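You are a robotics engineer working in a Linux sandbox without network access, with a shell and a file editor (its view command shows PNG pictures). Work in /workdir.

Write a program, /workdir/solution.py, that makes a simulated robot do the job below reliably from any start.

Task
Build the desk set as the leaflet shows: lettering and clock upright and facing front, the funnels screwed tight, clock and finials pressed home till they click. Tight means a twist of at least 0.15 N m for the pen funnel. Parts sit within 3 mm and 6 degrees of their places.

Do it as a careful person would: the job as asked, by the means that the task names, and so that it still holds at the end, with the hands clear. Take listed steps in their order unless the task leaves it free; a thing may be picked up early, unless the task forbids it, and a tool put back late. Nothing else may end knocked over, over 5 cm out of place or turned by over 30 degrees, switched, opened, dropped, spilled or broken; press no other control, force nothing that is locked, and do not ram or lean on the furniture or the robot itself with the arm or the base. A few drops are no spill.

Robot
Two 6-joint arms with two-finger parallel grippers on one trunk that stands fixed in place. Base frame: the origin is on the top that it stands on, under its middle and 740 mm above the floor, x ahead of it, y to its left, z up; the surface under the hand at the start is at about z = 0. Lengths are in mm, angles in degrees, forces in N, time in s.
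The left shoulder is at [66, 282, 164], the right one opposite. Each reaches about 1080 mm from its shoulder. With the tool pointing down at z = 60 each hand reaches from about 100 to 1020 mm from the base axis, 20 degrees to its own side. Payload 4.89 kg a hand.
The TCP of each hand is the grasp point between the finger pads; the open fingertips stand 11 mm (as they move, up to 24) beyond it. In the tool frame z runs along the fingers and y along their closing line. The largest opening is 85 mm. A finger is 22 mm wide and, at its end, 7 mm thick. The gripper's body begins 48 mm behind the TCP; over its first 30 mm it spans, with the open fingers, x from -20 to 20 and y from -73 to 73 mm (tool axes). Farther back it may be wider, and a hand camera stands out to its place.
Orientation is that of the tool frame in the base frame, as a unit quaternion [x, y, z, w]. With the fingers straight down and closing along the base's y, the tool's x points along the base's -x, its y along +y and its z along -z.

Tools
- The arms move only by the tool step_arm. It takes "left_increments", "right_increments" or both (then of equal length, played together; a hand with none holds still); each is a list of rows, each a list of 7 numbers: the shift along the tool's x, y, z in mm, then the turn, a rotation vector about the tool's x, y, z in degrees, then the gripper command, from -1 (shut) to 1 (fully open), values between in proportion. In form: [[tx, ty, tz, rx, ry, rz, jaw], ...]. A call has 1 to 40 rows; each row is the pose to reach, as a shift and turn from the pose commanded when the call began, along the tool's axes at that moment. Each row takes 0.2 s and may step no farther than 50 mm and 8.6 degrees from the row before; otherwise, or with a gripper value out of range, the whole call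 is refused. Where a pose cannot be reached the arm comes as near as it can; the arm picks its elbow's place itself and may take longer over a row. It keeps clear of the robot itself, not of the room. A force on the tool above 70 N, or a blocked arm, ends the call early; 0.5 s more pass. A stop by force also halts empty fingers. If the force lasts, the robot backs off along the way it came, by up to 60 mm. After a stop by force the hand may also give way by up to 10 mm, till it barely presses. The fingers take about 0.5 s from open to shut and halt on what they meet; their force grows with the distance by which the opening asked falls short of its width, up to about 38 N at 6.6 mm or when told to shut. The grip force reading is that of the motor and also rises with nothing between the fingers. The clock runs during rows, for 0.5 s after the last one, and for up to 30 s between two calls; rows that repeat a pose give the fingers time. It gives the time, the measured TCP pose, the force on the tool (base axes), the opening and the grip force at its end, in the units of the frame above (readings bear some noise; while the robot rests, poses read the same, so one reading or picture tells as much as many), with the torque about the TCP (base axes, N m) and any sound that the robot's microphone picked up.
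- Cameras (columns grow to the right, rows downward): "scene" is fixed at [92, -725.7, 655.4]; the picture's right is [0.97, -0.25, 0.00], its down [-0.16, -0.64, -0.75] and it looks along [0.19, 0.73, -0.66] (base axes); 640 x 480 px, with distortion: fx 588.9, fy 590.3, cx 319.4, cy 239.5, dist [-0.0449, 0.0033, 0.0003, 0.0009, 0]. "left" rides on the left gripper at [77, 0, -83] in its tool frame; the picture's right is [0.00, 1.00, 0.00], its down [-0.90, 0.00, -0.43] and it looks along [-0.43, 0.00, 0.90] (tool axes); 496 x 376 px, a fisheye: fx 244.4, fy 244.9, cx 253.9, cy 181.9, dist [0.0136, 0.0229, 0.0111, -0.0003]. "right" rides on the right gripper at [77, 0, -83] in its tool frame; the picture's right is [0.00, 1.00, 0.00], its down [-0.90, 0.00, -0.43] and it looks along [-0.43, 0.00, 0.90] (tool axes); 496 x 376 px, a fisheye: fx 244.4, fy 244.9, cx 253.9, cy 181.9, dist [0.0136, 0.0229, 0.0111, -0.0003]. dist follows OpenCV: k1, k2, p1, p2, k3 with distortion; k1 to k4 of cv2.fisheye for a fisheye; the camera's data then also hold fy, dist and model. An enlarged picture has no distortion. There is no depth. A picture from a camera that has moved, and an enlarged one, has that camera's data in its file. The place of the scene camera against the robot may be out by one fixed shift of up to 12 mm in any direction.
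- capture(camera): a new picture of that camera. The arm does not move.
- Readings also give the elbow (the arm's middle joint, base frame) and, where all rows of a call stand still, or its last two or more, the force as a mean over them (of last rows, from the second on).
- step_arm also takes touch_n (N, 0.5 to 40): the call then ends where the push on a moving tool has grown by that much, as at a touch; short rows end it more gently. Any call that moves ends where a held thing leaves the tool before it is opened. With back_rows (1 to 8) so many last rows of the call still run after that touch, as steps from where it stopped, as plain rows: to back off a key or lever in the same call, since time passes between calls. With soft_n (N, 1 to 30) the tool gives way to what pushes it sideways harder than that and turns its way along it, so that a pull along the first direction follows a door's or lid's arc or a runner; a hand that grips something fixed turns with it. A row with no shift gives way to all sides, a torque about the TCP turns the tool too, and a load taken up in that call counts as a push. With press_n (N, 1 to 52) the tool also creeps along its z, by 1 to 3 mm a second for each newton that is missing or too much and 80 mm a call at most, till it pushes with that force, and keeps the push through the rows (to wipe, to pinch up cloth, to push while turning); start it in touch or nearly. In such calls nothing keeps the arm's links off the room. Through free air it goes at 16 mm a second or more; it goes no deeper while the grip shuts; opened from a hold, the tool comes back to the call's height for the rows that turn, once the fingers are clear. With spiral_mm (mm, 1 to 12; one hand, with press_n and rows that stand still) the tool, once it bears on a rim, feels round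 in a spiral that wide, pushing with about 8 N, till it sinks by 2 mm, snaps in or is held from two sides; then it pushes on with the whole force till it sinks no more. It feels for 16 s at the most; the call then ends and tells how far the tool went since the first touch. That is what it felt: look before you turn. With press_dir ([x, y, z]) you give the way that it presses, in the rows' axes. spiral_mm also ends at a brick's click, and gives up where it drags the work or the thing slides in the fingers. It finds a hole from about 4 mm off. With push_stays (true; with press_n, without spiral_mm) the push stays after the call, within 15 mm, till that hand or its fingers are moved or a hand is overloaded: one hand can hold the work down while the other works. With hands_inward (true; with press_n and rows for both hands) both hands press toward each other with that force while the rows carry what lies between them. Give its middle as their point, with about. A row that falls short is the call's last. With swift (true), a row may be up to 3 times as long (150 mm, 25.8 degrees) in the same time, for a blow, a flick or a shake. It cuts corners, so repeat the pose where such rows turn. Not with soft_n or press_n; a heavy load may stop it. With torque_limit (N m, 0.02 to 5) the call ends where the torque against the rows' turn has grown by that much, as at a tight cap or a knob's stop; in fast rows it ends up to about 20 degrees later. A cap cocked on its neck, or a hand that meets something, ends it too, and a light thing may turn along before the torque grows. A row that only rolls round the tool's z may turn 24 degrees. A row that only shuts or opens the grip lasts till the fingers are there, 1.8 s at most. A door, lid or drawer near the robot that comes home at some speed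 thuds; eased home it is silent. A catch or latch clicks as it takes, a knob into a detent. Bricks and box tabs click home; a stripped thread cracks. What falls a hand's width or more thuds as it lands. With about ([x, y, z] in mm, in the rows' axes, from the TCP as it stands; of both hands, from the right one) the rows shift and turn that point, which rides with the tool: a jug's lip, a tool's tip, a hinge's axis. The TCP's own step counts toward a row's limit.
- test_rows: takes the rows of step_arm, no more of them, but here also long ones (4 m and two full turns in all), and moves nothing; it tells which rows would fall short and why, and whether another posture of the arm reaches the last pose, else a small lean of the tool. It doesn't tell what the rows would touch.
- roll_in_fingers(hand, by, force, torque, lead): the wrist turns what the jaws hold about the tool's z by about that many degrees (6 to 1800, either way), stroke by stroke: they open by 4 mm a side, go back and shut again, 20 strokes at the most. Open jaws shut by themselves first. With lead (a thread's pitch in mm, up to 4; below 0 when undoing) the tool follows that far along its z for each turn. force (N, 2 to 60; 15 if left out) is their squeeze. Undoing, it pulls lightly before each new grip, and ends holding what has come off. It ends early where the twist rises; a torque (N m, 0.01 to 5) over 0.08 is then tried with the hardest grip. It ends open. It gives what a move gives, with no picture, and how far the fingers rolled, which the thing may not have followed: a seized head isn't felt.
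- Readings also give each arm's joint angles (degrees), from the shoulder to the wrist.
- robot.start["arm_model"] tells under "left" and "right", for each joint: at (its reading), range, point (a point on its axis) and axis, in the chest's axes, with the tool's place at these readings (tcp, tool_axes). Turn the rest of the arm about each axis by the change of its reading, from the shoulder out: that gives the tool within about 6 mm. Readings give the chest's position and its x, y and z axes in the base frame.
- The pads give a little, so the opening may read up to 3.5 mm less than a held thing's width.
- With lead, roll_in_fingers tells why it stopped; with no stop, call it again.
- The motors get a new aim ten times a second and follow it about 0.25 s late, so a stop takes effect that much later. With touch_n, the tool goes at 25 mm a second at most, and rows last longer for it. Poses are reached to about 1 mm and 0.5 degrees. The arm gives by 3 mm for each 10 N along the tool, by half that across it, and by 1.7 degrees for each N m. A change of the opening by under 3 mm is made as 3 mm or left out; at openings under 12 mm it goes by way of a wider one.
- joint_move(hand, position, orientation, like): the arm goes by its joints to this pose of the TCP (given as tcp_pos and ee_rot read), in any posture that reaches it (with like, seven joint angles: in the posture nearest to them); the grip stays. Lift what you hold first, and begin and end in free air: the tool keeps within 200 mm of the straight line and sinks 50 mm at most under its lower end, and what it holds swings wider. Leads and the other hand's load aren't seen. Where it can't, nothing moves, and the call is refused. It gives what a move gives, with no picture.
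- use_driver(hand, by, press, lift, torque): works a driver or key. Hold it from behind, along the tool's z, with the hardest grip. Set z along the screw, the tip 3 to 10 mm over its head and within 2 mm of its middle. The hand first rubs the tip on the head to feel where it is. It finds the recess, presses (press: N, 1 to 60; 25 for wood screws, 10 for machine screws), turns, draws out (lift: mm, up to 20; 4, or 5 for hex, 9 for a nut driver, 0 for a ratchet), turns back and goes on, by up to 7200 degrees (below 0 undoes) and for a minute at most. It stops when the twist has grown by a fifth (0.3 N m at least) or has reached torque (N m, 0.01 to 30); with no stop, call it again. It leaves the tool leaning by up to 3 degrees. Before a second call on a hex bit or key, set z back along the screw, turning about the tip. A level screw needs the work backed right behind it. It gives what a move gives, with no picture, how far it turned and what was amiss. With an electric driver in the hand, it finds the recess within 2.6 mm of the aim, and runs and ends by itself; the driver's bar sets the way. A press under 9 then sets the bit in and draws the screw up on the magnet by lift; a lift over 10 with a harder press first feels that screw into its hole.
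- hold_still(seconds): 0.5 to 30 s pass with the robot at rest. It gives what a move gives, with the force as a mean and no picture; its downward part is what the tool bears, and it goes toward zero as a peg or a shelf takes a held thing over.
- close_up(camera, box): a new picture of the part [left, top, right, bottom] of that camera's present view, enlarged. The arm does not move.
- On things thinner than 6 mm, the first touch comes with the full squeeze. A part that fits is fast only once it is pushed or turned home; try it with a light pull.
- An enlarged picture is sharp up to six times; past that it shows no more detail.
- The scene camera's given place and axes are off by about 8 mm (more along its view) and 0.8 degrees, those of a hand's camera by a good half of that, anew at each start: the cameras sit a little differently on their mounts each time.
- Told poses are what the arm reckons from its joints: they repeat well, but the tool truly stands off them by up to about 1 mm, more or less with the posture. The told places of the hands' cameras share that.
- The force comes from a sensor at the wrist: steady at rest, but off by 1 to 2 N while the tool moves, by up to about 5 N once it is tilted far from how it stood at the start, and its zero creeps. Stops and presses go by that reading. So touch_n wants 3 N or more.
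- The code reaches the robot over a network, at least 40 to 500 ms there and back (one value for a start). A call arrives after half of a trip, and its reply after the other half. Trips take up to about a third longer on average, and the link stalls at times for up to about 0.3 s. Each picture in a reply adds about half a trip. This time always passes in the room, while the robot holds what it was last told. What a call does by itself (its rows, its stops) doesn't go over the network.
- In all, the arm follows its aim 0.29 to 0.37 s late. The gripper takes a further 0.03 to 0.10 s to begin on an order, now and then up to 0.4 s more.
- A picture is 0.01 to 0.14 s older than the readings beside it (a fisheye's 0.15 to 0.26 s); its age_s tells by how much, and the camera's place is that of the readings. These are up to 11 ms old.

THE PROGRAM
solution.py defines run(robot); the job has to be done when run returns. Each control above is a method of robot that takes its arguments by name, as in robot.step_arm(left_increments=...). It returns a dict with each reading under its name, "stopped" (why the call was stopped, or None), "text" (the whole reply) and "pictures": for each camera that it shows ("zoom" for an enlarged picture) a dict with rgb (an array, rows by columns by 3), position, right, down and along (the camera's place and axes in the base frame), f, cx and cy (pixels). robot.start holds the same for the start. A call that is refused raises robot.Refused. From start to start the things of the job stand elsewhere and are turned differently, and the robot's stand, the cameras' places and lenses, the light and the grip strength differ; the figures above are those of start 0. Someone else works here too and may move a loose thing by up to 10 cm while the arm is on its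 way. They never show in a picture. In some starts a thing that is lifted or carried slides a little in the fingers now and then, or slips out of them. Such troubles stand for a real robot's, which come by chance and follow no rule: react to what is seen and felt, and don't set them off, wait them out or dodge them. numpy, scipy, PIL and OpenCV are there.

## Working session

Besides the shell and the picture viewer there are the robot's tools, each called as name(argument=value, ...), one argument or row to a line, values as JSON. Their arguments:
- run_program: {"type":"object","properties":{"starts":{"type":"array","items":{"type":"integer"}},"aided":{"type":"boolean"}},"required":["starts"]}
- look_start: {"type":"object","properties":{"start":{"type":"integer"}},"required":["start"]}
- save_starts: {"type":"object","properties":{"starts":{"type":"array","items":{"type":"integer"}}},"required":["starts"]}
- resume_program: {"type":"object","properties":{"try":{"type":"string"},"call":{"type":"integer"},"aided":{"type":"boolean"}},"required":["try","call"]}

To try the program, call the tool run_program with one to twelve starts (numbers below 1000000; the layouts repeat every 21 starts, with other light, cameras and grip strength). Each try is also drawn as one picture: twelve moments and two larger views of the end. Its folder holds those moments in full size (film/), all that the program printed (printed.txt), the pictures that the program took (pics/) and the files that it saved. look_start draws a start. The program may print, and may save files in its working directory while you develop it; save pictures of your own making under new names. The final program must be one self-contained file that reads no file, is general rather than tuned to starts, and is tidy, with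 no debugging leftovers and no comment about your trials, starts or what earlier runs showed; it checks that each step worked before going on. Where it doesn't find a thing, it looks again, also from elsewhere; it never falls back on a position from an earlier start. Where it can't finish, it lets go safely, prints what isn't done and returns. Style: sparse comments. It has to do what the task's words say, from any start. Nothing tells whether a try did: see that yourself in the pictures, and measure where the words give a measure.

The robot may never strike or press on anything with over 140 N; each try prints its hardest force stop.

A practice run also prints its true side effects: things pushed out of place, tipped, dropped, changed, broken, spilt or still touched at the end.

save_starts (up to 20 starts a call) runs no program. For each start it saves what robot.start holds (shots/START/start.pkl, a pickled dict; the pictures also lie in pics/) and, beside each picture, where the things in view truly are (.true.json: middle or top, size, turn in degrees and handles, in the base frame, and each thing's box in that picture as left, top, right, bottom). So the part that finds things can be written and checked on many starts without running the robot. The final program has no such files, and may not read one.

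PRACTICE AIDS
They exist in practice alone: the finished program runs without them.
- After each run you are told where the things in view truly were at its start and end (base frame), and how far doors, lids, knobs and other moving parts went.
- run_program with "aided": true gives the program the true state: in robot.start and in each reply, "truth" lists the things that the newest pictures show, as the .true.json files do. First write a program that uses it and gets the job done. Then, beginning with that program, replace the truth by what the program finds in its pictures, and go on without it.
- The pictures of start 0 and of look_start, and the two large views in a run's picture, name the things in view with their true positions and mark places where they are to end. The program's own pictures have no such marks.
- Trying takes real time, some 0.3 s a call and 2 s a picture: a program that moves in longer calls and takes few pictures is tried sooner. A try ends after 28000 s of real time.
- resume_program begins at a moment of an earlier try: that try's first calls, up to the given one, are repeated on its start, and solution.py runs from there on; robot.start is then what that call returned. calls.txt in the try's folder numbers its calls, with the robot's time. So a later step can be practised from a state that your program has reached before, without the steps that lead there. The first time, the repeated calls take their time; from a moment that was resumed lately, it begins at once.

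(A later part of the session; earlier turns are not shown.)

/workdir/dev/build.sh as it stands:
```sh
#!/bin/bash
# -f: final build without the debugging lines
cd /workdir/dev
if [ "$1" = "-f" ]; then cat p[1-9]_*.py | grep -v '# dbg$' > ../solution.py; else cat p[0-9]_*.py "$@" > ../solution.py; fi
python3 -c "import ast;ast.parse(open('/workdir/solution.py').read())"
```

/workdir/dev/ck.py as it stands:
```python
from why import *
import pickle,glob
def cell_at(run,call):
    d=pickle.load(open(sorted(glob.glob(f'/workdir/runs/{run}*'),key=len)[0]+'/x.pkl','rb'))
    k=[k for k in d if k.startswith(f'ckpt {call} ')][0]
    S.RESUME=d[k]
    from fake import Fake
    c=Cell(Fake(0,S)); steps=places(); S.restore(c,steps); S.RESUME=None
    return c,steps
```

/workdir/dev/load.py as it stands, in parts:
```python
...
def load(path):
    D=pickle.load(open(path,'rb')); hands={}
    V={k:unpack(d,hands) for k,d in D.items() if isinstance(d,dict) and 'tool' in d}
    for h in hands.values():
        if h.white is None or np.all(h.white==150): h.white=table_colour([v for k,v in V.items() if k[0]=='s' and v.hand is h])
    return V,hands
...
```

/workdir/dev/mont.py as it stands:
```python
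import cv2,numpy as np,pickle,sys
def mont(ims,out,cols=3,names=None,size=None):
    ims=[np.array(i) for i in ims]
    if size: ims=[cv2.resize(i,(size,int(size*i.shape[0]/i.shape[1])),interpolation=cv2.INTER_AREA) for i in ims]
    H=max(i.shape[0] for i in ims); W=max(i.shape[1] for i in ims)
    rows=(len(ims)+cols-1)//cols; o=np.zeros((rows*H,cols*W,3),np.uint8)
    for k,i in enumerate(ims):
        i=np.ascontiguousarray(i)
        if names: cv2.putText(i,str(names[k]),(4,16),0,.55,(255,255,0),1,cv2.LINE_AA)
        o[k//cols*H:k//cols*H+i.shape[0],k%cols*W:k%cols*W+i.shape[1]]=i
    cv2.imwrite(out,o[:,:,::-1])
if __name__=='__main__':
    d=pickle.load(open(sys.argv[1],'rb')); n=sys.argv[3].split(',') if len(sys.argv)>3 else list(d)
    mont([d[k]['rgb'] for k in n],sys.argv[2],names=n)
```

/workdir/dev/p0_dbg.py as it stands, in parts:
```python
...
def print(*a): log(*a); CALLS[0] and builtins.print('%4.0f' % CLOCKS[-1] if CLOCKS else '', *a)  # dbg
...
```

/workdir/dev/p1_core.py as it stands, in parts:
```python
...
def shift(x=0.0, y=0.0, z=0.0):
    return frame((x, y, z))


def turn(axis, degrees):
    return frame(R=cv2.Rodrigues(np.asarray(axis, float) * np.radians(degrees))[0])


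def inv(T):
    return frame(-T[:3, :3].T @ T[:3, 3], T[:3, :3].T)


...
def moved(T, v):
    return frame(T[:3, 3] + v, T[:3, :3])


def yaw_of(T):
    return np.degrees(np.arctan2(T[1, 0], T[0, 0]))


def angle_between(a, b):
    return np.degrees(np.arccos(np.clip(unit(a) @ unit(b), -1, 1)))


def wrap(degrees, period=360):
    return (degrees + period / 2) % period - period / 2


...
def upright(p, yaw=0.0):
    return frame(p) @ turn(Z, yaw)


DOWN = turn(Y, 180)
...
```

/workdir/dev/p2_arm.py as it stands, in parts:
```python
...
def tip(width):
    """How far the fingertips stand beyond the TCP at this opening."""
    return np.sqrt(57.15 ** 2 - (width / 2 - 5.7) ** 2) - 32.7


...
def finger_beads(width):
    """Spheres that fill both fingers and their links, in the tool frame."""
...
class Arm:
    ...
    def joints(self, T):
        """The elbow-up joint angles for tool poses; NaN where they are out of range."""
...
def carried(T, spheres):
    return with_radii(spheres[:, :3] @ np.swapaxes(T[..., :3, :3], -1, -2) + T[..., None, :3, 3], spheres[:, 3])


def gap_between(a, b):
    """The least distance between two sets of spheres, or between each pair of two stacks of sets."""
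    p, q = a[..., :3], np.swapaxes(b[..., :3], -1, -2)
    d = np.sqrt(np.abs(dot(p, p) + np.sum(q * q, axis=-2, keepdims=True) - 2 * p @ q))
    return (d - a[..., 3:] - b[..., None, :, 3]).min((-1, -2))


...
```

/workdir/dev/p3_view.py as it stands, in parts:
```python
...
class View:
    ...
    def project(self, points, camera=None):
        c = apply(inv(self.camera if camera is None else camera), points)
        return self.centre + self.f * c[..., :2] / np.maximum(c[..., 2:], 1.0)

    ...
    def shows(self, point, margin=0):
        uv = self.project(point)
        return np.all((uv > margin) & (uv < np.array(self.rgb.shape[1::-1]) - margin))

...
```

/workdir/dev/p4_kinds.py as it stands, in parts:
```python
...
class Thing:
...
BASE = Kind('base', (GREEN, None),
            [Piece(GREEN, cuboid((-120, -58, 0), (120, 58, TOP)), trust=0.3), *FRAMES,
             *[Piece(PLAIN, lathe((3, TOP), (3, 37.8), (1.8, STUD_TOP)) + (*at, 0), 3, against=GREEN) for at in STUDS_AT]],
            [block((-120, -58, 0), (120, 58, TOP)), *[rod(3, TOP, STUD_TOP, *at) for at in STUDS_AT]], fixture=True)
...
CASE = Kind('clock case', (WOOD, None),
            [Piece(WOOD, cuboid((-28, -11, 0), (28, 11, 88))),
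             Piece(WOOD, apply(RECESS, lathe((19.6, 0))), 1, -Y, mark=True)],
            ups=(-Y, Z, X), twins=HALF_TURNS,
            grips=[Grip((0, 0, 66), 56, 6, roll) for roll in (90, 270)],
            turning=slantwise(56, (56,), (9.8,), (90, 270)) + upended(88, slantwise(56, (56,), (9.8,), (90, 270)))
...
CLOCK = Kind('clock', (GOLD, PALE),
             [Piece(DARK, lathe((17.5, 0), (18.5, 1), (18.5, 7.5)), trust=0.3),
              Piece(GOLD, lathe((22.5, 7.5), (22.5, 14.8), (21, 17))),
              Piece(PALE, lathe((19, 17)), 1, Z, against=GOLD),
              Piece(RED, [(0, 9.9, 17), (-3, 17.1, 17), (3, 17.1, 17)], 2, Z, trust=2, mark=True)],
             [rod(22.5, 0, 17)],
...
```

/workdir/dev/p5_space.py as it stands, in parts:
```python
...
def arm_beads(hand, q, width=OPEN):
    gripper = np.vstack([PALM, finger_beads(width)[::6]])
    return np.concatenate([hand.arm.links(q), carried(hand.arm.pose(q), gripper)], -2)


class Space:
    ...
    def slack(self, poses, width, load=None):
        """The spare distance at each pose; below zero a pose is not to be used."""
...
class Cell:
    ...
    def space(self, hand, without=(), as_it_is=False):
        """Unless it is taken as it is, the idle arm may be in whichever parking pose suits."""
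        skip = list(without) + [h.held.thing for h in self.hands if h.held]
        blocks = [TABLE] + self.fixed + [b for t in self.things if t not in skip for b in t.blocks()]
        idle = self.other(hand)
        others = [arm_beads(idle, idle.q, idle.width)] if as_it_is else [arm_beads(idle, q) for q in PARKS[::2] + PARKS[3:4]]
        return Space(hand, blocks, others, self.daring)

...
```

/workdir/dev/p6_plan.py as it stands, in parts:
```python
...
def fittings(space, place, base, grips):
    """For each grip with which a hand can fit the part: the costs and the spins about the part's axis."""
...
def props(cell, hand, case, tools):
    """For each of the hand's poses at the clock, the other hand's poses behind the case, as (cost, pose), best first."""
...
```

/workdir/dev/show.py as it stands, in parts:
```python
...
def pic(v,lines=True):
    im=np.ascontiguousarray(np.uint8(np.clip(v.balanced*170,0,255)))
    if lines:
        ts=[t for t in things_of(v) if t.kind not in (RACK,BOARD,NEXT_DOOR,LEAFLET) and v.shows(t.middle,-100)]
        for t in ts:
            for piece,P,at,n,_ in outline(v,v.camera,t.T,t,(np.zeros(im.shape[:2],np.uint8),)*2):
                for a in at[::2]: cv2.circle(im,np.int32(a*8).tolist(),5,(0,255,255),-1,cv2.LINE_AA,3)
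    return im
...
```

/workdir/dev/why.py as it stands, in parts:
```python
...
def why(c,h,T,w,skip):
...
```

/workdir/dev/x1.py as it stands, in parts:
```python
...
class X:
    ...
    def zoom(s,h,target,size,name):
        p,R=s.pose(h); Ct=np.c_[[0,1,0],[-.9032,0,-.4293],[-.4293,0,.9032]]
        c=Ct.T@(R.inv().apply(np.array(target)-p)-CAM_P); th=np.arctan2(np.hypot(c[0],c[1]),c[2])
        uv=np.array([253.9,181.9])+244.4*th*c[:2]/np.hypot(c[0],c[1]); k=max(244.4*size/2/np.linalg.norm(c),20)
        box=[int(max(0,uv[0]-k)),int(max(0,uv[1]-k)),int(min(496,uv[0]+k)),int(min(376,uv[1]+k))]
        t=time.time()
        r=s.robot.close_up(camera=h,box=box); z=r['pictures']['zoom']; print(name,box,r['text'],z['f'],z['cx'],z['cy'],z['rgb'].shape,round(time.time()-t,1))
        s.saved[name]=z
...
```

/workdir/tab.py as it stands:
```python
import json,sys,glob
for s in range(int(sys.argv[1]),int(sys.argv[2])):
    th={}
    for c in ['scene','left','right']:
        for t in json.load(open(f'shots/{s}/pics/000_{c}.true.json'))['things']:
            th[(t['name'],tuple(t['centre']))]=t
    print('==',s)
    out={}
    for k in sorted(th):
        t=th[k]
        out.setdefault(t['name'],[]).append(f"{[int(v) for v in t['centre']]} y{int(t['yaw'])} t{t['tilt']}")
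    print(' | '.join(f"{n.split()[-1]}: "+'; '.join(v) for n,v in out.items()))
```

```bash
cd /workdir && dev/build.sh; grep -n "balk\|reply" runs/034_start16/log.txt | cut -c1-250 | head -20; sed -n '/^18[0-9] /p;/^25[0-9] /p;/^26[0-9] /p' runs/034_start16/calls.txt | tr '\n' ';'; cat dev/fake.py dev/tplan2.py dev/tplan3.py; python3 tab.py 0 20 | cut -c1-200
```

```text
35: 188     reply the left tool went since the first touch [0.2, -1.2, -9.8]
180 391.3 s step_arm;181 391.4 s close_up;182 393.4 s step_arm;183 393.5 s close_up;184 393.8 s test_rows;185 396.6 s step_arm;186 397.5 s step_arm;187 398.8 s step_arm;188 406.2 s step_arm;189 409.7 s step_arm;250 540.4 s step_arm;251 542.9 s step_arm;252 546.5 s step_arm;253 549.8 s step_arm;254 551.5 s step_arm;255 551.6 s close_up;256 553.6 s step_arm;257 553.7 s close_up;258 554.0 s test_rows;259 561.3 s step_arm;260 562.2 s step_arm;261 563.5 s step_arm;262 567.9 s step_arm;263 568.0 s close_up;264 570.0 s step_arm;265 570.1 s close_up;266 570.3 s test_rows;267 577.1 s step_arm;268 578.0 s step_arm;269 579.3 s step_arm;import pickle,numpy as np
from scipy.spatial.transform import Rotation
class Fake:
    """kinematic stand-in for offline planning tests"""
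    class Refused(Exception): pass
    def __init__(s,n,S):
        s.start=pickle.load(open(f'/workdir/shots/{n}/start.pkl','rb')); s.S=S; s.r=dict(s.start); s.calls=0; s.rows=0
        s.arms={k:S.Arm(s.start['arm_model'][k]['point'][0]) for k in('left','right')}
    def step_arm(s,**kw):
        S=s.S; r=dict(s.r); s.calls+=1
        for k in('left','right'):
            rows=kw.get(k+'_increments')
            if not rows: continue
            assert len(rows)<=40; s.rows+=len(rows)
            T=S.frame(r[k+'_tcp_pos'],Rotation.from_quat(r[k+'_ee_rot']).as_matrix()); A=T
            for row in rows:
                B=T@S.twist(np.array(row[:6])); v=S.untwist(S.inv(A)@B)
                assert np.linalg.norm(v[:3])<=50 and np.linalg.norm(v[3:])<=8.6,v
                A=B; q=s.arms[k].joints(B); assert q is not None
            r[k+'_tcp_pos']=list(B[:3,3]); r[k+'_ee_rot']=list(Rotation.from_matrix(B[:3,:3]).as_quat())
            r[k+'_joint angles']=list(np.insert(q,2,0)); r[k+'_gripper_width']=42.5*(row[6]+1)
        s.r=r; return r
from tplan import *
import os
def seen(s):
    f=f'/tmp/seen{s}.pkl'
    if not os.path.exists(f):
        V,H=loadcal(s); views=[v for k,v in V.items() if k[0]=='s']
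        base=find_base(views); base.T[2,3]=0; things=[base,find_leaflet(views,base)]+find_stands(views)
        things+=find_parts([CASE,CLOCK]+[FINIAL,ROSETTE,FUNNEL]*2,views,things)
        pickle.dump([(t.kind.name,t.T,t.sunk) for t in things],open(f,'wb'))
    K={k.name:k for k in vars(S).values() if isinstance(k,Kind)}
    c=Cell(Fake(s,S)); c.fixed=[]; c.things=[Thing(K[n],T,sunk) for n,T,sunk in pickle.load(open(f,'rb'))]; c.base=c.things[0]
    tr=truth(s)
    for t in c.things:
        if t.kind is CLOCK:
            x=[x for x in tr if x['name']=='clock insert']; t.T=upright(t.T[:3,3],x[0]['yaw'] if x else 0)
        if t.kind is CASE: t.T=upright(t.middle*[1,1,0],[x for x in tr if x['name']=='clock case'][0]['yaw'])@CASE.rests[0]
        elif not t.kind.fixture: S.settle(t,c.things)
    orient_board(c.things)
    return c
def simulate(c,n):
    o=[]; t0=time.time()
    for pl in places():
        loose=[t for t in c.things if t.kind is pl.kind and t.seat!=1]
        if not loose:
            o.append(pl.kind.name+' absent'); pl.thing=Thing(pl.kind,c.base.T@pl.pose,seat=1); c.things.append(pl.thing); continue
        t=min(loose,key=lambda t:plan(c,t,pl)[0]) if len(loose)>1 else loose[0]; s=pl.kind.name[-4:]+':'
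        for k in range(4):
            m=plan(c,t,pl)[1]
            if m is None: s+='FAIL'; break
            s+=m.hand.name[0].upper()+'%d'%round(angle_between(-m.grip.tool[:3,2],Z))+('n' if m.spare<16 else '')
            if m.rest is None: break
            t.T=m.rest; t.sunk=-50; s+='>'
        t.T=pl.goal(c.base); t.seat=1; pl.thing=t; o.append(s)
    print(n,'%.0fs'%(time.time()-t0),' '.join(o),flush=True)
if __name__=='__main__':
    for s in map(int,sys.argv[1:]) if sys.argv[1:] else RUNS: simulate(seen(s),s)
from ck import *
def first(run):
    d=pickle.load(open(glob.glob(f'/workdir/runs/{run}')[0]+'/x.pkl','rb'))
    return min(int(k.split()[1]) for k in d if k.startswith('ckpt'))
def chain(c,t,pl):
    s=''
    for k in range(5):
        c.daring=0; m=plan(c,t,pl)[1]
        while not m and c.daring<18: c.daring+=6; m=plan(c,t,pl)[1]
        if m is None: return s+'FAIL'
        s+=m.hand.name[0].upper()+'%d'%round(angle_between(-m.grip.tool[:3,2],Z))+('n' if m.spare<16 else '')+'!'*(c.daring//6)
        c.daring=0
        if m.rest is None: return s
        t.T=m.rest; t.sunk=-50; t.seat=None; s+='>'
        if 0.2<t.T[2,2]<0.6: t.T=upright(t.T[:3,3]*[1,1,0])
    return s+'LOOP'
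def prepare(c):
    for t in c.things:
        if not t.kind.fixture and t.sunk<0: S.settle(t,c.things)
def simulate(c,steps,n):
    o=[]; t0=time.time(); prepare(c)
    for pl in steps:
        loose=c.loose(pl.kind)
        if not loose: o.append(pl.kind.name+' absent'); t=Thing(pl.kind,np.eye(4)); c.things.append(t)
        else:
            t=min(loose,key=lambda t:plan(c,t,pl)[0]) if len(loose)>1 else loose[0]
            o.append(pl.kind.name[-4:]+':'+chain(c,t,pl))
        t.T=pl.goal(c.base); t.fitted=True; pl.thing=t
    print(n,'%.0fs'%(time.time()-t0),' '.join(o),flush=True)
if __name__=='__main__':
    for r in sys.argv[1:]: simulate(*cell_at(r+'/../'+r,first(r)),r)
== 0
finial: [143, -198, 25] y-65 t0; [167, -248, 25] y-65 t0 | rosette: [289, -327, 5] y51 t0; [448, -266, 5] y-15 t0 | case: [413, -100, 11] y152 t0 | insert: [382, 77, 9] y121 t0 | pen: [431, 262, 81] y
== 1
finial: [209, -261, 19] y-100 t93; [222, -208, 25] y-83 t0 | rosette: [361, -372, 5] y-64 t0; [448, -300, 5] y87 t0 | case: [424, -19, 11] y-155 t0 | insert: [115, 2, 9] y-124 t0 | pen: [358, 179, 81]
== 2
finial: [250, -232, 20] y22 t93; [266, -305, 25] y-83 t0 | rosette: [185, -295, 5] y91 t0; [474, -328, 5] y110 t0 | case: [406, -58, 11] y-40 t0 | insert: [401, 88, 9] y-78 t0 | pen: [312, 60, 81] y-1
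== 3
finial: [244, -263, 25] y-90 t0; [259, -210, 19] y22 t95 | rosette: [265, -367, 5] y14 t0; [448, -121, 5] y38 t0 | case: [271, 67, 11] y5 t0 | insert: [386, 68, 9] y61 t0 | pen: [344, 183, 81] y-98 t2
== 4
finial: [237, -195, 25] y-88 t0; [239, -251, 25] y-88 t0 | rosette: [477, -343, 5] y139 t0 | case: [431, -72, 11] y176 t0 | insert: [447, 35, 9] y-77 t0 | pen: [371, 260, 81] y-80 t2; [382, 207, 81] y
== 5
finial: [170, -328, 25] y-73 t0; [171, -383, 19] y-172 t93 | rosette: [-26, -202, 5] y178 t0; [81, -107, 5] y173 t0 | case: [362, -31, 11] y151 t0 | insert: [182, 301, 9] y-132 t0 | pen: [345, 190, 81
== 6
finial: [282, -284, 25] y-86 t0; [294, -235, 20] y37 t93 | rosette: [155, -130, 5] y92 t0; [392, -376, 5] y126 t0 | case: [420, -10, 11] y101 t0 | insert: [139, -38, 9] y92 t0 | pen: [401, 274, 81] y-
== 7
finial: [226, -363, 19] y-172 t93; [231, -291, 25] y-87 t0 | rosette: [115, -100, 5] y110 t0; [153, -367, 5] y-88 t0 | case: [385, -118, 11] y26 t0 | insert: [370, 26, 9] y120 t0 | pen: [255, 218, 81]
== 8
finial: [286, -364, 19] y-155 t93; [286, -294, 25] y-78 t0 | rosette: [166, -310, 5] y95 t0; [381, -363, 14] y-98 t42 | case: [340, -104, 11] y19 t0 | insert: [438, 31, 9] y10 t0 | pen: [388, 242, 81]
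== 9
finial: [197, -219, 25] y-103 t0; [210, -164, 25] y-103 t0 | rosette: [128, -51, 5] y174 t0; [406, -114, 5] y-29 t0 | case: [154, 40, 11] y15 t0 | insert: [420, -29, 9] y105 t0 | pen: [340, 287, 81] y
== 10
finial: [206, -312, 20] y145 t93; [239, -375, 25] y-77 t0 | rosette: [328, -125, 5] y-180 t0; [478, -356, 5] y166 t0 | case: [411, -191, 11] y80 t0 | insert: [370, 16, 9] y96 t0 | pen: [403, 231, 81] 
== 11
finial: [293, -315, 25] y-91 t0; [294, -259, 25] y-91 t0 | rosette: [350, -393, 5] y143 t0; [413, -82, 5] y108 t0 | case: [315, -101, 11] y-27 t0 | insert: [398, 17, 9] y108 t0 | pen: [325, 135, 81] y
== 12
finial: [185, -296, 19] y-23 t93; [194, -257, 25] y-90 t0 | rosette: [132, -289, 5] y156 t0; [257, -237, 17] y10 t0 | case: [87, -158, 11] y-85 t0 | insert: [370, -395, 9] y66 t0 | pen: [237, 132, 81]
== 13
finial: [234, -205, 25] y-90 t0; [247, -241, 19] y-111 t93 | rosette: [255, -340, 5] y123 t0; [358, -353, 5] y-122 t0 | case: [403, 30, 11] y-21 t0 | pen: [399, 255, 81] y-82 t2; [408, 202, 81] y-82 t
== 14
finial: [283, -350, 25] y-83 t0; [297, -387, 19] y-110 t93 | rosette: [156, -301, 5] y77 t0; [331, -313, 14] y-39 t44 | case: [320, -221, 11] y68 t0 | insert: [358, -76, 9] y-35 t0 | pen: [321, 144, 8
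== 15
finial: [200, -207, 25] y-90 t0; [200, -151, 25] y-90 t0 | rosette: [51, -158, 5] y80 t0; [356, -277, 5] y33 t0 | case: [348, 9, 11] y-91 t0 | insert: [256, 357, 9] y22 t0 | pen: [340, 209, 81] y-90 t
== 16
finial: [277, 13, 25] y-94 t0; [287, -44, 19] y147 t93 | rosette: [190, -40, 5] y45 t0; [380, 136, 5] y100 t0 | case: [179, -167, 11] y44 t0 | insert: [531, 470, 9] y164 t0 | pen: [367, 485, 81] y-52 
== 17
finial: [286, -315, 20] y40 t93; [292, -388, 19] y-99 t93 | rosette: [149, -41, 5] y-52 t0; [405, -99, 5] y163 t0 | case: [413, -207, 11] y-178 t0 | insert: [123, 38, 9] y114 t0 | pen: [390, 83, 81] y
== 18
finial: [244, -363, 25] y-90 t0; [244, -307, 25] y-90 t0 | rosette: [135, -290, 5] y-134 t0; [377, -470, 5] y142 t0 | case: [404, -63, 11] y-164 t0 | insert: [250, -38, 9] y32 t0 | pen: [421, 53, 81] 
== 19
finial: [199, -315, 19] y58 t93; [203, -271, 25] y-88 t0 | rosette: [410, -367, 5] y9 t0; [412, -445, 5] y137 t0 | case: [404, -175, 11] y-179 t0 | insert: [414, -60, 9] y114 t0 | pen: [284, 24, 81] y
```

```bash
cd /workdir && python3 - <<'EOF'
import json
for s in range(20):
    th={}
    for c in ['scene','left','right']:
        for t in json.load(open(f'/workdir/shots/{s}/pics/000_{c}.true.json'))['things']: th[t['name']]=t
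    print(s,[(n[:12],th[n]['centre'][:2],th[n]['yaw']) for n in th if 'base' in n or 'leaflet' in n or n=='desk set rack'])
EOF
cat > /tmp/t.py <<'EOF'
from ck import *
c,steps=cell_at('034_start16',261)
L,R=c.hands
pl=steps[1]; case=steps[0].thing
goal=pl.goal(c.base)@inv(R.held.pose)
print('R q',R.arm.joints(goal),goal[:3,3],goal[:3,2])
for cost,P in props(c,R,case,[goal])[0][:14]:
    q=L.arm.joints(P)
    print('%.0f'%cost,P[:3,3].round(),P[:3,2].round(2),q.round(),'gap %.1f'%gap_between(arm_beads(L,q,0),arm_beads(R,R.arm.joints(goal),45)), why(c,L,P,0,[case]))
for h in c.hands:
    for g in CLOCK.grips:
        T=pl.goal(c.base)@g.tool
        w=why(c,h,T,45,[R.held.thing])
        pr=props(c,h,case,[T])[0] if not w.startswith('range') else []
        print(h.name,'tilt %.0f roll %.0f'%(angle_between(-g.tool[:3,2],Z),yaw_of(g.tool@turn(Z,90))),w,len(pr),pr and round(pr[0][0]))
EOF
./py /tmp/t.py
```

```text
0 [('marble base', [215.0, 11.0], 1.0), ('desk set lea', [599.0, -136.0], -90.0), ('desk set rac', [361.0, 224.0], -81.0)]
1 [('marble base', [275.0, -20.0], -90.0), ('desk set lea', [589.0, -64.0], -89.0)]
2 [('marble base', [195.0, -114.0], -172.0), ('desk set lea', [597.0, 18.0], -88.0)]
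3 [('marble base', [135.0, -31.0], 86.0), ('desk set lea', [614.0, 36.0], -93.0)]
4 [('marble base', [243.0, -14.0], -128.0), ('desk set lea', [596.0, -33.0], -90.0)]
5 [('marble base', [215.0, -80.0], -91.0), ('desk set lea', [565.0, -18.0], -87.0)]
6 [('marble base', [275.0, -20.0], -90.0), ('desk set lea', [613.0, -106.0], -86.0), ('desk set rac', [336.0, 227.0], -73.0)]
7 [('marble base', [227.0, -90.0], -90.0)]
8 [('marble base', [193.0, -59.0], 86.0), ('desk set lea', [604.0, -127.0], -94.0)]
9 [('marble base', [293.0, 10.0], -86.0), ('desk set lea', [595.0, 43.0], -83.0)]
10 [('marble base', [217.0, -58.0], -98.0), ('desk set lea', [616.0, -30.0], -87.0)]
11 [('marble base', [179.0, -93.0], -92.0), ('desk set lea', [561.0, 55.0], -91.0)]
12 [('marble base', [290.0, -62.0], 95.0), ('desk set lea', [531.0, 44.0], -82.0), ('desk set rac', [172.0, 182.0], -107.0)]
13 [('marble base', [260.0, -30.0], -83.0), ('desk set lea', [625.0, -49.0], -89.0), ('desk set rac', [328.0, 219.0], -82.0)]
14 [('marble base', [158.0, -128.0], -81.0)]
15 [('marble base', [160.0, 33.0], 112.0)]
16 [('marble base', [147.0, 172.0], -155.0), ('desk set lea', [615.0, 61.0], -91.0)]
17 [('marble base', [275.0, -120.0], -90.0)]
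18 [('marble base', [183.0, -174.0], 9.0), ('desk set lea', [594.0, -50.0], -93.0), ('desk set rac', [352.0, 97.0], -103.0)]
19 [('marble base', [190.0, -119.0], 9.0), ('desk set lea', [577.0, -147.0], -92.0)]
 R q [ 66.71  52.43  53.8   55.63  85.95 117.92] [154.58 181.79  83.03] [-0.37 -0.68 -0.63]
 83 [160. 119.  88.] [ 0.37  0.53 -0.77] [ 70.   5. 129. 107. 122. -92.] gap 21.4 ok
 90 [160. 119.  88.] [ 0.37  0.53 -0.77] [ 70.   5. 129. 107. 122. -47.] gap 21.3 ok
 left tilt 35 roll 180 range q1=nan q2=nan q3=nan q4=nan q5=nan q6=nan 0 []
 left tilt 42 roll 180 range q1=nan q2=nan q3=nan q4=nan q5=nan q6=nan 0 []
 left tilt 50 roll 180 range q1=nan q2=nan q3=nan q4=nan q5=nan q6=nan 0 []
 left tilt 57 roll 180 range q1=nan q2=nan q3=nan q4=nan q5=nan q6=nan 0 []
 left tilt 63 roll 180 range q1=nan q2=nan q3=nan q4=nan q5=nan q6=nan 0 []
 left tilt 35 roll -158 range q1=nan q2=nan q3=nan q4=nan q5=nan q6=nan 0 []
 left tilt 42 roll -158 range q1=nan q2=nan q3=nan q4=nan q5=nan q6=nan 0 []
 left tilt 50 roll -158 range q1=nan q2=nan q3=nan q4=nan q5=nan q6=nan 0 []
 left tilt 57 roll -158 range q1=nan q2=nan q3=nan q4=nan q5=nan q6=nan 0 []
 left tilt 63 roll -158 /upper-70.1 465 3
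 left tilt 35 roll 158 range q1=nan q2=nan q3=nan q4=nan q5=nan q6=nan 0 []
 left tilt 42 roll 158 range q1=nan q2=nan q3=nan q4=nan q5=nan q6=nan 0 []
 left tilt 50 roll 158 range q1=nan q2=nan q3=nan q4=nan q5=nan q6=nan 0 []
 left tilt 57 roll 158 range q3=175 0 []
 left tilt 63 roll 158 range q3=170 0 []
 left tilt 35 roll -135 range q1=nan q2=nan q3=nan q4=nan q5=nan q6=nan 0 []
 left tilt 42 roll -135 range q1=nan q2=nan q3=nan q4=nan q5=nan q6=nan 0 []
 left tilt 50 roll -135 range q1=nan q2=nan q3=nan q4=nan q5=nan q6=nan 0 []
 left tilt 57 roll -135 /upper-79.0 645 3
 left tilt 63 roll -135 /upper-54.9 606 3
 left tilt 35 roll 135 range q1=nan q2=nan q3=nan q4=nan q5=nan q6=nan 0 []
 left tilt 42 roll 135 range q3=172 0 []
 left tilt 50 roll 135 range q3=172 0 []
 left tilt 57 roll 135 range q3=169 0 []
 left tilt 63 roll 135 range q3=165 0 []
 left tilt 35 roll -122 range q1=nan q2=nan q3=nan q4=nan q5=nan q6=nan 0 []
 left tilt 42 roll -122 range q1=nan q2=nan q3=nan q4=nan q5=nan q6=nan 0 []
 left tilt 50 roll -122 range q3=164 0 []
 left tilt 57 roll -122 /upper-58.2 678 3
 left tilt 63 roll -122 /upper-42.6 646 3
 left tilt 35 roll 122 range q3=164 0 []
 left tilt 42 roll 122 range q3=165 q4=-65 0 []
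 left tilt 50 roll 122 range q3=166 0 []
 left tilt 57 roll 122 range q3=165 0 []
 left tilt 63 roll 122 range q3=162 0 []
 right tilt 35 roll 180 /otherarm-64.5 link/trunk-27.7 0 []
 right tilt 42 roll 180 /otherarm-33.2 link/trunk-5.6 0 []
 right tilt 50 roll 180 ok 0 []
 right tilt 57 roll 180 ok 0 []
 right tilt 63 roll 180 ok 0 []
 right tilt 35 roll -158 /otherarm-72.1 link/trunk-30.6 0 []
 right tilt 42 roll -158 /otherarm-38.6 link/trunk-14.2 0 []
 right tilt 50 roll -158 /otherarm-2.0 0 []
 right tilt 57 roll -158 ok 0 []
 right tilt 63 roll -158 ok 0 []
 right tilt 35 roll 158 range q6=177 0 []
 right tilt 42 roll 158 /otherarm-10.5 0 []
 right tilt 50 roll 158 ok 0 []
 right tilt 57 roll 158 ok 0 []
 right tilt 63 roll 158 ok 0 []
 right tilt 35 roll -135 /otherarm-45.3 link/trunk-22.2 0 []
 right tilt 42 roll -135 /otherarm-17.9 link/trunk-6.3 0 []
 right tilt 50 roll -135 ok 0 []
 right tilt 57 roll -135 ok 0 []
 right tilt 63 roll -135 ok 1 86
 right tilt 35 roll 135 /otherarm-33.0 link/trunk-13.3 0 []
 right tilt 42 roll 135 /otherarm-1.8 0 []
 right tilt 50 roll 135 range q6=-176 0 []
 right tilt 57 roll 135 range q6=176 0 []
 right tilt 63 roll 135 link/trunk-1.3 26 55
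 right tilt 35 roll -122 /otherarm-30.0 link/trunk-22.5 0 []
 right tilt 42 roll -122 link/trunk-4.3 /otherarm-0.5 0 []
 right tilt 50 roll -122 ok 0 []
 right tilt 57 roll -122 ok 0 []
 right tilt 63 roll -122 ok 0 []
 right tilt 35 roll 122 /otherarm-24.4 link/trunk-18.3 0 []
 right tilt 42 roll 122 ok 0 []
 right tilt 50 roll 122 ok 0 []
 right tilt 57 roll 122 range q6=-173 0 []
 right tilt 63 roll 122 range q6=176 0 []
```

```bash
cd /workdir && cat > /tmp/t.py <<'EOF'
from ck import *
c,steps=cell_at('034_start16',261)
L,R=c.hands
pl=steps[1]; case=steps[0].thing
def pp():
    fingers, poses, misses = finger_beads(0), [], []
    leans = [(0, 0), *itertools.product(range(-135, 136, 15), (12, 25, 40, 55, 70, 82))]
    for (x, z), (side, tilt), roll in itertools.product(((0, 60), (0, 80), (13, 80), (-13, 80),(0,45),(13,60),(-13,60)), leans, range(0, 360, 45)):
        T = shift(x, 0, z) @ turn(Z, side) @ turn(X, -tilt) @ DOWN @ turn(Z, roll) @ shift(z=3 - tip(0))
        behind = carried(T, fingers)
        behind = behind[(np.abs(behind[:, 0]) < 29 + behind[:, 3]) & (behind[:, 2] < 89 + behind[:, 3])]
        x1, y, z1, radius = behind[np.argmin(behind[:, 1] - behind[:, 3])]
        if abs(x1) < 22:
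            poses.append(moved(T, Y * (11 + radius - y)))
            misses.append((x,z,side,tilt,roll,round(x1),round(z1)))
    return np.array(poses), np.array(misses)
P,M=pp(); P=case.T@P
sl=c.space(L,[case]).slack(P,0)
P,M,sl=P[sl>0],M[sl>0],sl[sl>0]
print(len(P))
q=L.arm.joints(P); A=arm_beads(L,q,0)
for g in CLOCK.grips:
    T=pl.goal(c.base)@g.tool
    w=why(c,R,T,45,[R.held.thing])
    if 'range' in w or 'trunk' in w: continue
    B=arm_beads(R,R.arm.joints(T),45)
    gaps=gap_between(A,B); k=gaps.argmax()
    d=np.linalg.norm(A[k][:,None,:3]-B[:,:3],axis=2)-A[k][:,3:]-B[:,3]
    print('tilt %.0f roll %.0f'%(angle_between(-g.tool[:3,2],Z),wrap(180+yaw_of(g.tool@turn(Z,90)))),w,'gap %.0f'%gaps[k],(gaps>28).sum(),M[k],np.unravel_index(d.argmin(),d.shape),q[k].round())
EOF
./py /tmp/t.py
```

```text
 3720
 tilt 50 roll 0 ok gap -6 0 [13 80  0 55  0 20 83] (np.int64(14), np.int64(43)) [ 54.  19. 109.  74.  99. -96.]
 tilt 57 roll 0 ok gap 3 0 [  0  80   0  55 270  -1  87] (np.int64(14), np.int64(44)) [ 53.  19. 109.  74. 100.  -7.]
 tilt 63 roll 0 ok gap -0 0 [13 80 15 55 45 19 87] (np.int64(14), np.int64(47)) [  48.   18.  110.   73.   91. -136.]
 tilt 50 roll 22 /otherarm-2.0 gap 8 0 [ 0 80 30 55 45 -8 78] (np.int64(14), np.int64(42)) [  40.   16.  113.   74.   86. -132.]
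 tilt 57 roll 22 ok gap -0 0 [-13  80  45  55   0 -17  82] (np.int64(33), np.int64(37)) [ 32.  14. 116.  76.  80. -83.]
 tilt 63 roll 22 ok gap -5 0 [-13  80  45  55   0 -17  82] (np.int64(42), np.int64(34)) [ 32.  14. 116.  76.  80. -83.]
 tilt 42 roll -22 /otherarm-10.5 gap -32 0 [ 13  80 -45  55  90  10  87] (np.int64(11), np.int64(47)) [ 72.  16. 115.  82. 120. 156.]
 tilt 50 roll -22 ok gap -26 0 [  0  80 -45  55   0   4  82] (np.int64(34), np.int64(33)) [  70.   16.  115.   83.  121. -115.]
 tilt 57 roll -22 ok gap -19 0 [-13  80 105  12   0 -16  89] (np.int64(12), np.int64(47)) [ 31. -24. 144. 116.  79. -19.]
 tilt 63 roll -22 ok gap -7 0 [ 13  80 105  25 135   4  92] (np.int64(12), np.int64(47)) [  24.  -25.  145.  109.   68. -163.]
 tilt 50 roll 45 ok gap 23 0 [  13   80 -105   40   90   21   91] (np.int64(34), np.int64(42)) [ 78.  -7. 145. 140. 130.  89.]
 tilt 57 roll 45 ok gap 30 2 [  13   80 -105   40   90   21   91] (np.int64(34), np.int64(42)) [ 78.  -7. 145. 140. 130.  89.]
 tilt 63 roll 45 ok gap 32 4 [  13   80 -120   40  135   21   92] (np.int64(76), np.int64(84)) [ 77.  -8. 152. 158. 128.  22.]
 tilt 42 roll -45 /otherarm-1.8 gap -28 0 [-13  60 -60  55   0 -12  62] (np.int64(10), np.int64(47)) [  73.   14.  123.   95.  130. -125.]
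 tilt 50 roll 58 ok gap 38 7 [   0   60 -120   40  135   21   91] (np.int64(46), np.int64(21)) [ 73.  -1. 153. 168. 127.  18.]
 tilt 57 roll 58 ok gap 38 18 [   0   60 -120   40  135   21   91] (np.int64(76), np.int64(78)) [ 73.  -1. 153. 168. 127.  18.]
 tilt 63 roll 58 ok gap 39 19 [ -13   60 -120   40  225   20   95] (np.int64(84), np.int64(79)) [ 70.   2. 151. 172. 126. -76.]
 tilt 42 roll -58 ok gap -25 0 [  0  80 -45  70  90  -1  89] (np.int64(8), np.int64(47)) [ 72.  26. 109.  69. 124. 166.]
 tilt 50 roll -58 ok gap 7 0 [-13  60 -45  70   0  -8  63] (np.int64(11), np.int64(47)) [  71.   27.  110.   72.  126. -105.]
```

```bash
cd /workdir && cat > /tmp/t.py <<'EOF'
from ck import *
B={0:(215,11,1),1:(275,-20,-90),2:(195,-114,-172),3:(135,-31,86),4:(243,-14,-128),5:(215,-80,-91),8:(193,-59,86),11:(179,-93,-92),12:(290,-62,95),14:(158,-128,-81),15:(160,33,112),16:(147,172,-155),18:(183,-174,9),19:(190,-119,9)}
c,steps=cell_at('034_start16',108)
def cost(c,T):
    base=Thing(BASE,T); case=Thing(CASE,T@steps[0].pose); steps[0].thing=case
    c.things=[base,case]; c.base=base
    out=[]
    for hand in c.hands:
        f=fittings(c.space(hand),steps[1],base,CLOCK.grips)
        gs=list(f)
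        bs=props(c,hand,case,[steps[1].goal(base)@g.tool for g in gs])
        cs=[f[g][0].min()+b[0][0]+g.cost for g,b in zip(gs,bs) if b]
        out.append((round(min(cs,default=999)),len(cs)))
    return out
for k,(x,y,a) in B.items():
    t0=time.time(); print(k,(x,y,a),cost(c,upright((x,y,0),a)),'%.1fs'%(time.time()-t0))
for a in range(-180,180,20): print(a,cost(c,upright((147,172,0),a)),cost(c,upright((190,130,0),a)))
EOF
./py /tmp/t.py
```

```text
 0 (215, 11, 1) [(19, 20), (9, 24)] 7.7s
 1 (275, -20, -90) [(3, 21), (3, 21)] 7.2s
 2 (195, -114, -172) [(7, 25), (7, 10)] 5.9s
 3 (135, -31, 86) [(31, 29), (30, 22)] 2.4s
 4 (243, -14, -128) [(7, 14), (5, 21)] 6.9s
 5 (215, -80, -91) [(7, 2), (7, 2)] 3.3s
 8 (193, -59, 86) [(4, 31), (4, 32)] 5.6s
 11 (179, -93, -92) [(18, 1), (8, 5)] 3.3s
 12 (290, -62, 95) [(3, 30), (8, 31)] 8.1s
 14 (158, -128, -81) [(999, 0), (12, 5)] 3.3s
 15 (160, 33, 112) [(10, 28), (17, 27)] 3.5s
 16 (147, 172, -155) [(999, 0), (74, 2)] 3.2s
 18 (183, -174, 9) [(15, 17), (18, 8)] 3.7s
 19 (190, -119, 9) [(14, 20), (15, 15)] 5.1s
 -180 [(22, 1), (18, 14)] [(17, 13), (16, 16)]
 -160 [(999, 0), (24, 1)] [(22, 2), (23, 9)]
 -140 [(32, 1), (999, 0)] [(31, 1), (24, 3)]
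 -120 [(19, 3), (999, 0)] [(18, 3), (15, 2)]
 -100 [(15, 6), (999, 0)] [(13, 5), (999, 0)]
 -80 [(10, 5), (999, 0)] [(8, 8), (12, 2)]
 -60 [(8, 5), (13, 1)] [(8, 2), (999, 0)]
 -40 [(8, 2), (999, 0)] [(7, 8), (7, 9)]
 -20 [(7, 3), (7, 10)] [(4, 16), (4, 20)]
 0 [(10, 6), (9, 20)] [(8, 8), (4, 26)]
 20 [(27, 6), (14, 26)] [(24, 19), (9, 31)]
 40 [(29, 6), (14, 31)] [(20, 18), (11, 34)]
 60 [(24, 12), (9, 35)] [(18, 19), (9, 35)]
 80 [(17, 32), (7, 34)] [(12, 29), (8, 33)]
 100 [(13, 23), (6, 31)] [(9, 29), (8, 30)]
 120 [(11, 20), (10, 24)] [(7, 26), (10, 31)]
 140 [(13, 14), (15, 20)] [(9, 20), (15, 25)]
 160 [(16, 8), (16, 15)] [(13, 18), (11, 17)]
```

```bash
cd /workdir; grep -v "^ *[0-9]* *base\|host" runs/034_start13/log.txt | cut -c1-200 | sed -n 22,60p; cat > /tmp/t.py <<'EOF'
from show import *
V,H=load('/workdir/runs/034_start13/x.pkl')
ks=[k for k in V if int(k[:3])>=33 and 'survey' in k and V[k].shows(np.array([415,-36,9.]),40)]
ims=[]
for k in ks[:8]:
    v=V[k]; u=v.project(np.array([415,-36,9.])).astype(int)
    im=np.pad(pic(v,False),((80,80),(80,80),(0,0)))[u[1]:u[1]+160,u[0]:u[0]+160]
    ims.append(cv2.resize(im,(400,400),interpolation=cv2.INTER_CUBIC))
mont(ims,'/tmp/o.png',cols=4,names=ks)
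EOF
./py /tmp/t.py
```

```text
 172   width 55.9 30.5 F [ 0.   0.2 -0.1]
 174 ckpt 90 held clock case
 186   load [-0.7   0.41  0.11 -0.09  0.06  0.03] shares [0.82 0.76] 55.9
 188   above [ 0.08 -0.49  0.31  0.26  0.2  -0.37]
 190   above [ 0.66  0.39 -0.29  0.06 -0.27  0.2 ]
 193   slid None False short -0.81 [ 0.14  0.15  0.81  0.17 -0.27  0.32] F [-0.4 -0.4  6.9] 
 196   verify clock case [-0.07  0.4  -1.35 -0.24 -0.07 -0.28] share 0.84 cover 0.66
 196 ckpt 102 clock
 215   examined clock right [0.99] [ 0.4   0.12 -0.1 ]
 215   at [ 81.1  121.31   9.03] axis [0. 0. 1.] yaw -31.9 share 0.99 True
 215 clock right cost 13 tilt 57 to place
 226   pre-grasp [ 0.01  0.07  0.31 -0.11 -0.01  0.06] share 0.99
 230   feel None left -0.01 off [ 0.03  0.14  0.01 -0.03  0.06  0.18] F [-1.8  0.5 -0.2] 
 232   width 44.9 31.3 F [-1.6  0.9  0.2]
 235 ckpt 115 held clock
 242   load [ -0.63   0.43  -2.26   2.39 -26.06  -0.37] shares [0.14 0.74 0.75] 44.9
 242 Trying again: the clock slid in the fingers.
 245 ckpt 121 clock
 245 ckpt 121 held clock
 256   load [ -0.38   0.04  -1.92   1.04 -31.56  -0.61] shares [ 0.08 -0.01  0.52] 44.9
 256 Trying again: the clock slid in the fingers.
 258 ckpt 126 clock
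 276 Trying again: the clock had to be put down.
 308   verify clock case [-0.43  3.29  0.06 -5.43 -0.03 -0.03] share 0.92 cover 0.4
 311   verify clock case [-0.43  2.76 -0.35 -6.8  -0.18  0.11] share 0.99 cover 0.43
 316   verify clock case [ 0.5   1.79 -0.09 -6.69  0.24  0.4 ] share 0.87 cover 0.23
 326   verify clock case [-0.67  1.82  0.18 -6.52 -0.81 -0.67] share 0.82 cover 0.12
 326 found [('base', 260, -29, 19), ('clock case', 292, -25, 56), ('rack', 327, 219, 18), ('sign', 327, 219, 41), ('pillar', 249, 236, 51), ('pillar', 257, 180, 51), ('pen', 397, 256, 81), ('pen', 407
 377 found [('base', 259, -30, 20), ('clock case', 291, -25, 56), ('rack', 327, 219, 18), ('sign', 327, 219, 41), ('pillar', 249, 236, 51), ('pillar', 257, 181, 51), ('pen', 398, 256, 81), ('pen', 407
 377 ckpt 201 clock case
 412   examined clock case right [0.86] [ 0.29 -0.26  0.19]
 412   marks [ 2.13  0.   -1.16  0.  ]
 412   at [291.83 -25.28  56.15] axis [0.11 0.01 0.99] yaw -83.3 share 0.89 False
 412 clock case right cost 3 tilt 0 to place
 415   pre-grasp [ 0.04  0.48 -0.11  0.23  0.05  0.02] share 0.91
 419   feel None left -0.23 off [-0.07 -0.24  0.24 -0.04 -0.23  0.21] F [0.  0.9 0.1] 
 421   width 55.9 31.1 F [ 0.8 -1.9  0.9]
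 423 ckpt 212 held clock case
 427   load [ 0.06  0.31  0.34  0.16  1.58 -0.15] shares [0.7  0.76] 55.9
```

View /tmp/o.png

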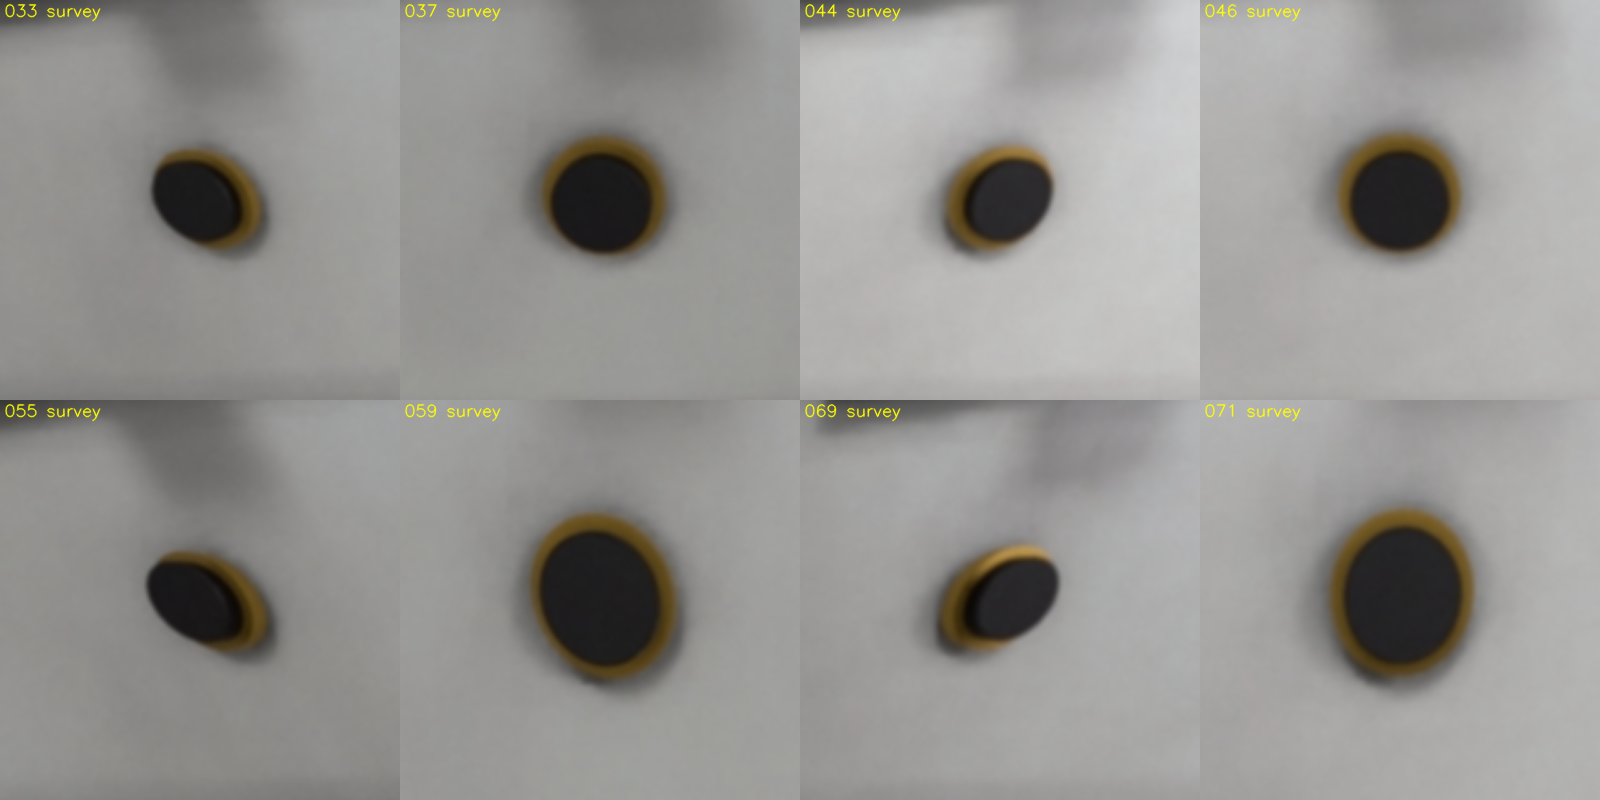

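```bash
cd /workdir && sed -n 110,128p runs/034_start13/calls.txt | tr '\n' ';'; python3 - <<'EOF'
import glob,cv2,numpy as np,sys
sys.path.insert(0,'/workdir/dev')
from mont import mont
fs=[f for f in sorted(glob.glob('/workdir/runs/034_start13/pics/*zoom.png')) if 108<=int(f.split('/')[-1][:3])<=127]
print(fs)
mont([cv2.imread(f)[...,::-1].copy() for f in fs],'/tmp/o.png',cols=3,names=[f[-12:] for f in fs])
EOF
```

```text
110 226.0 s close_up;111 226.3 s test_rows;112 227.8 s step_arm;113 230.4 s step_arm;114 232.1 s step_arm;115 234.7 s step_arm;116 238.4 s step_arm;117 240.1 s step_arm;118 240.3 s close_up;119 242.3 s step_arm;120 242.4 s close_up;121 244.6 s step_arm;122 253.9 s step_arm;123 254.1 s close_up;124 256.3 s step_arm;125 256.5 s close_up;126 258.4 s step_arm;127 268.7 s step_arm;128 272.5 s step_arm;['/workdir/runs/034_start13/pics/114_zoom.png', '/workdir/runs/034_start13/pics/116_zoom.png', '/workdir/runs/034_start13/pics/124_zoom.png']
```

View /tmp/o.png

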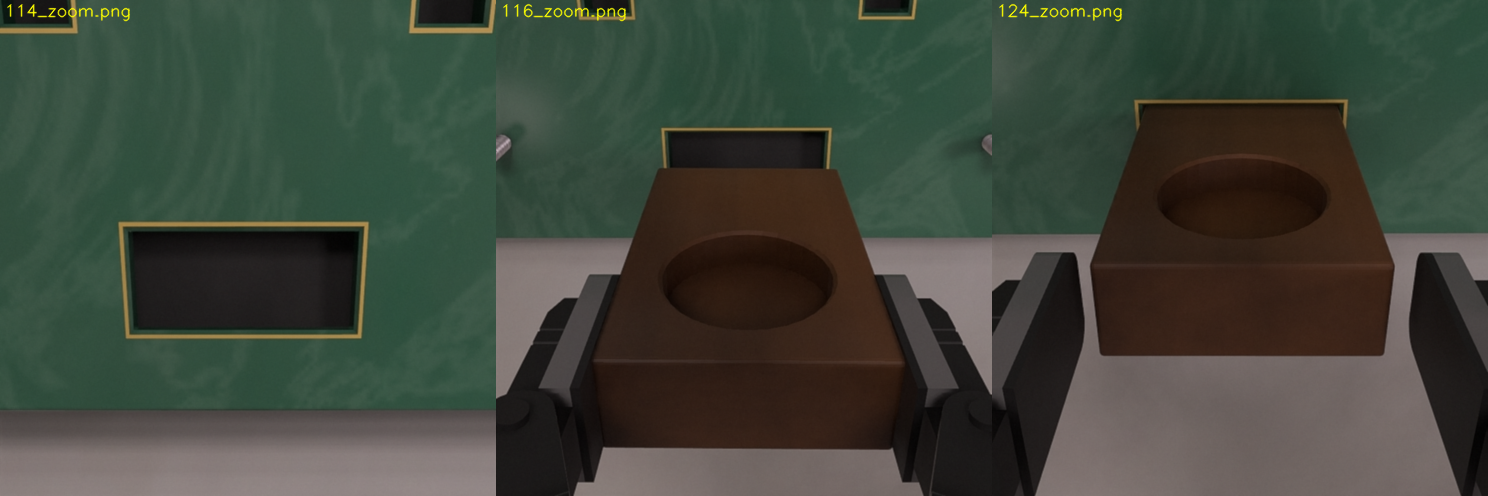

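```bash
cd /workdir && python3 - <<'EOF'
import glob,cv2,numpy as np,sys
sys.path.insert(0,'/workdir/dev')
from mont import mont
fs=[f for f in sorted(glob.glob('/workdir/runs/034_start13/pics/*zoom.png')) if 125<=int(f.split('/')[-1][:3])][2:8]
print(fs)
mont([cv2.imread(f)[...,::-1].copy() for f in fs],'/tmp/o.png',cols=3,names=[f[-12:] for f in fs])
EOF
```

```text
['/workdir/runs/034_start13/pics/134_zoom.png', '/workdir/runs/034_start13/pics/143_zoom.png', '/workdir/runs/034_start13/pics/145_zoom.png', '/workdir/runs/034_start13/pics/149_zoom.png', '/workdir/runs/034_start13/pics/151_zoom.png', '/workdir/runs/034_start13/pics/162_zoom.png']
```

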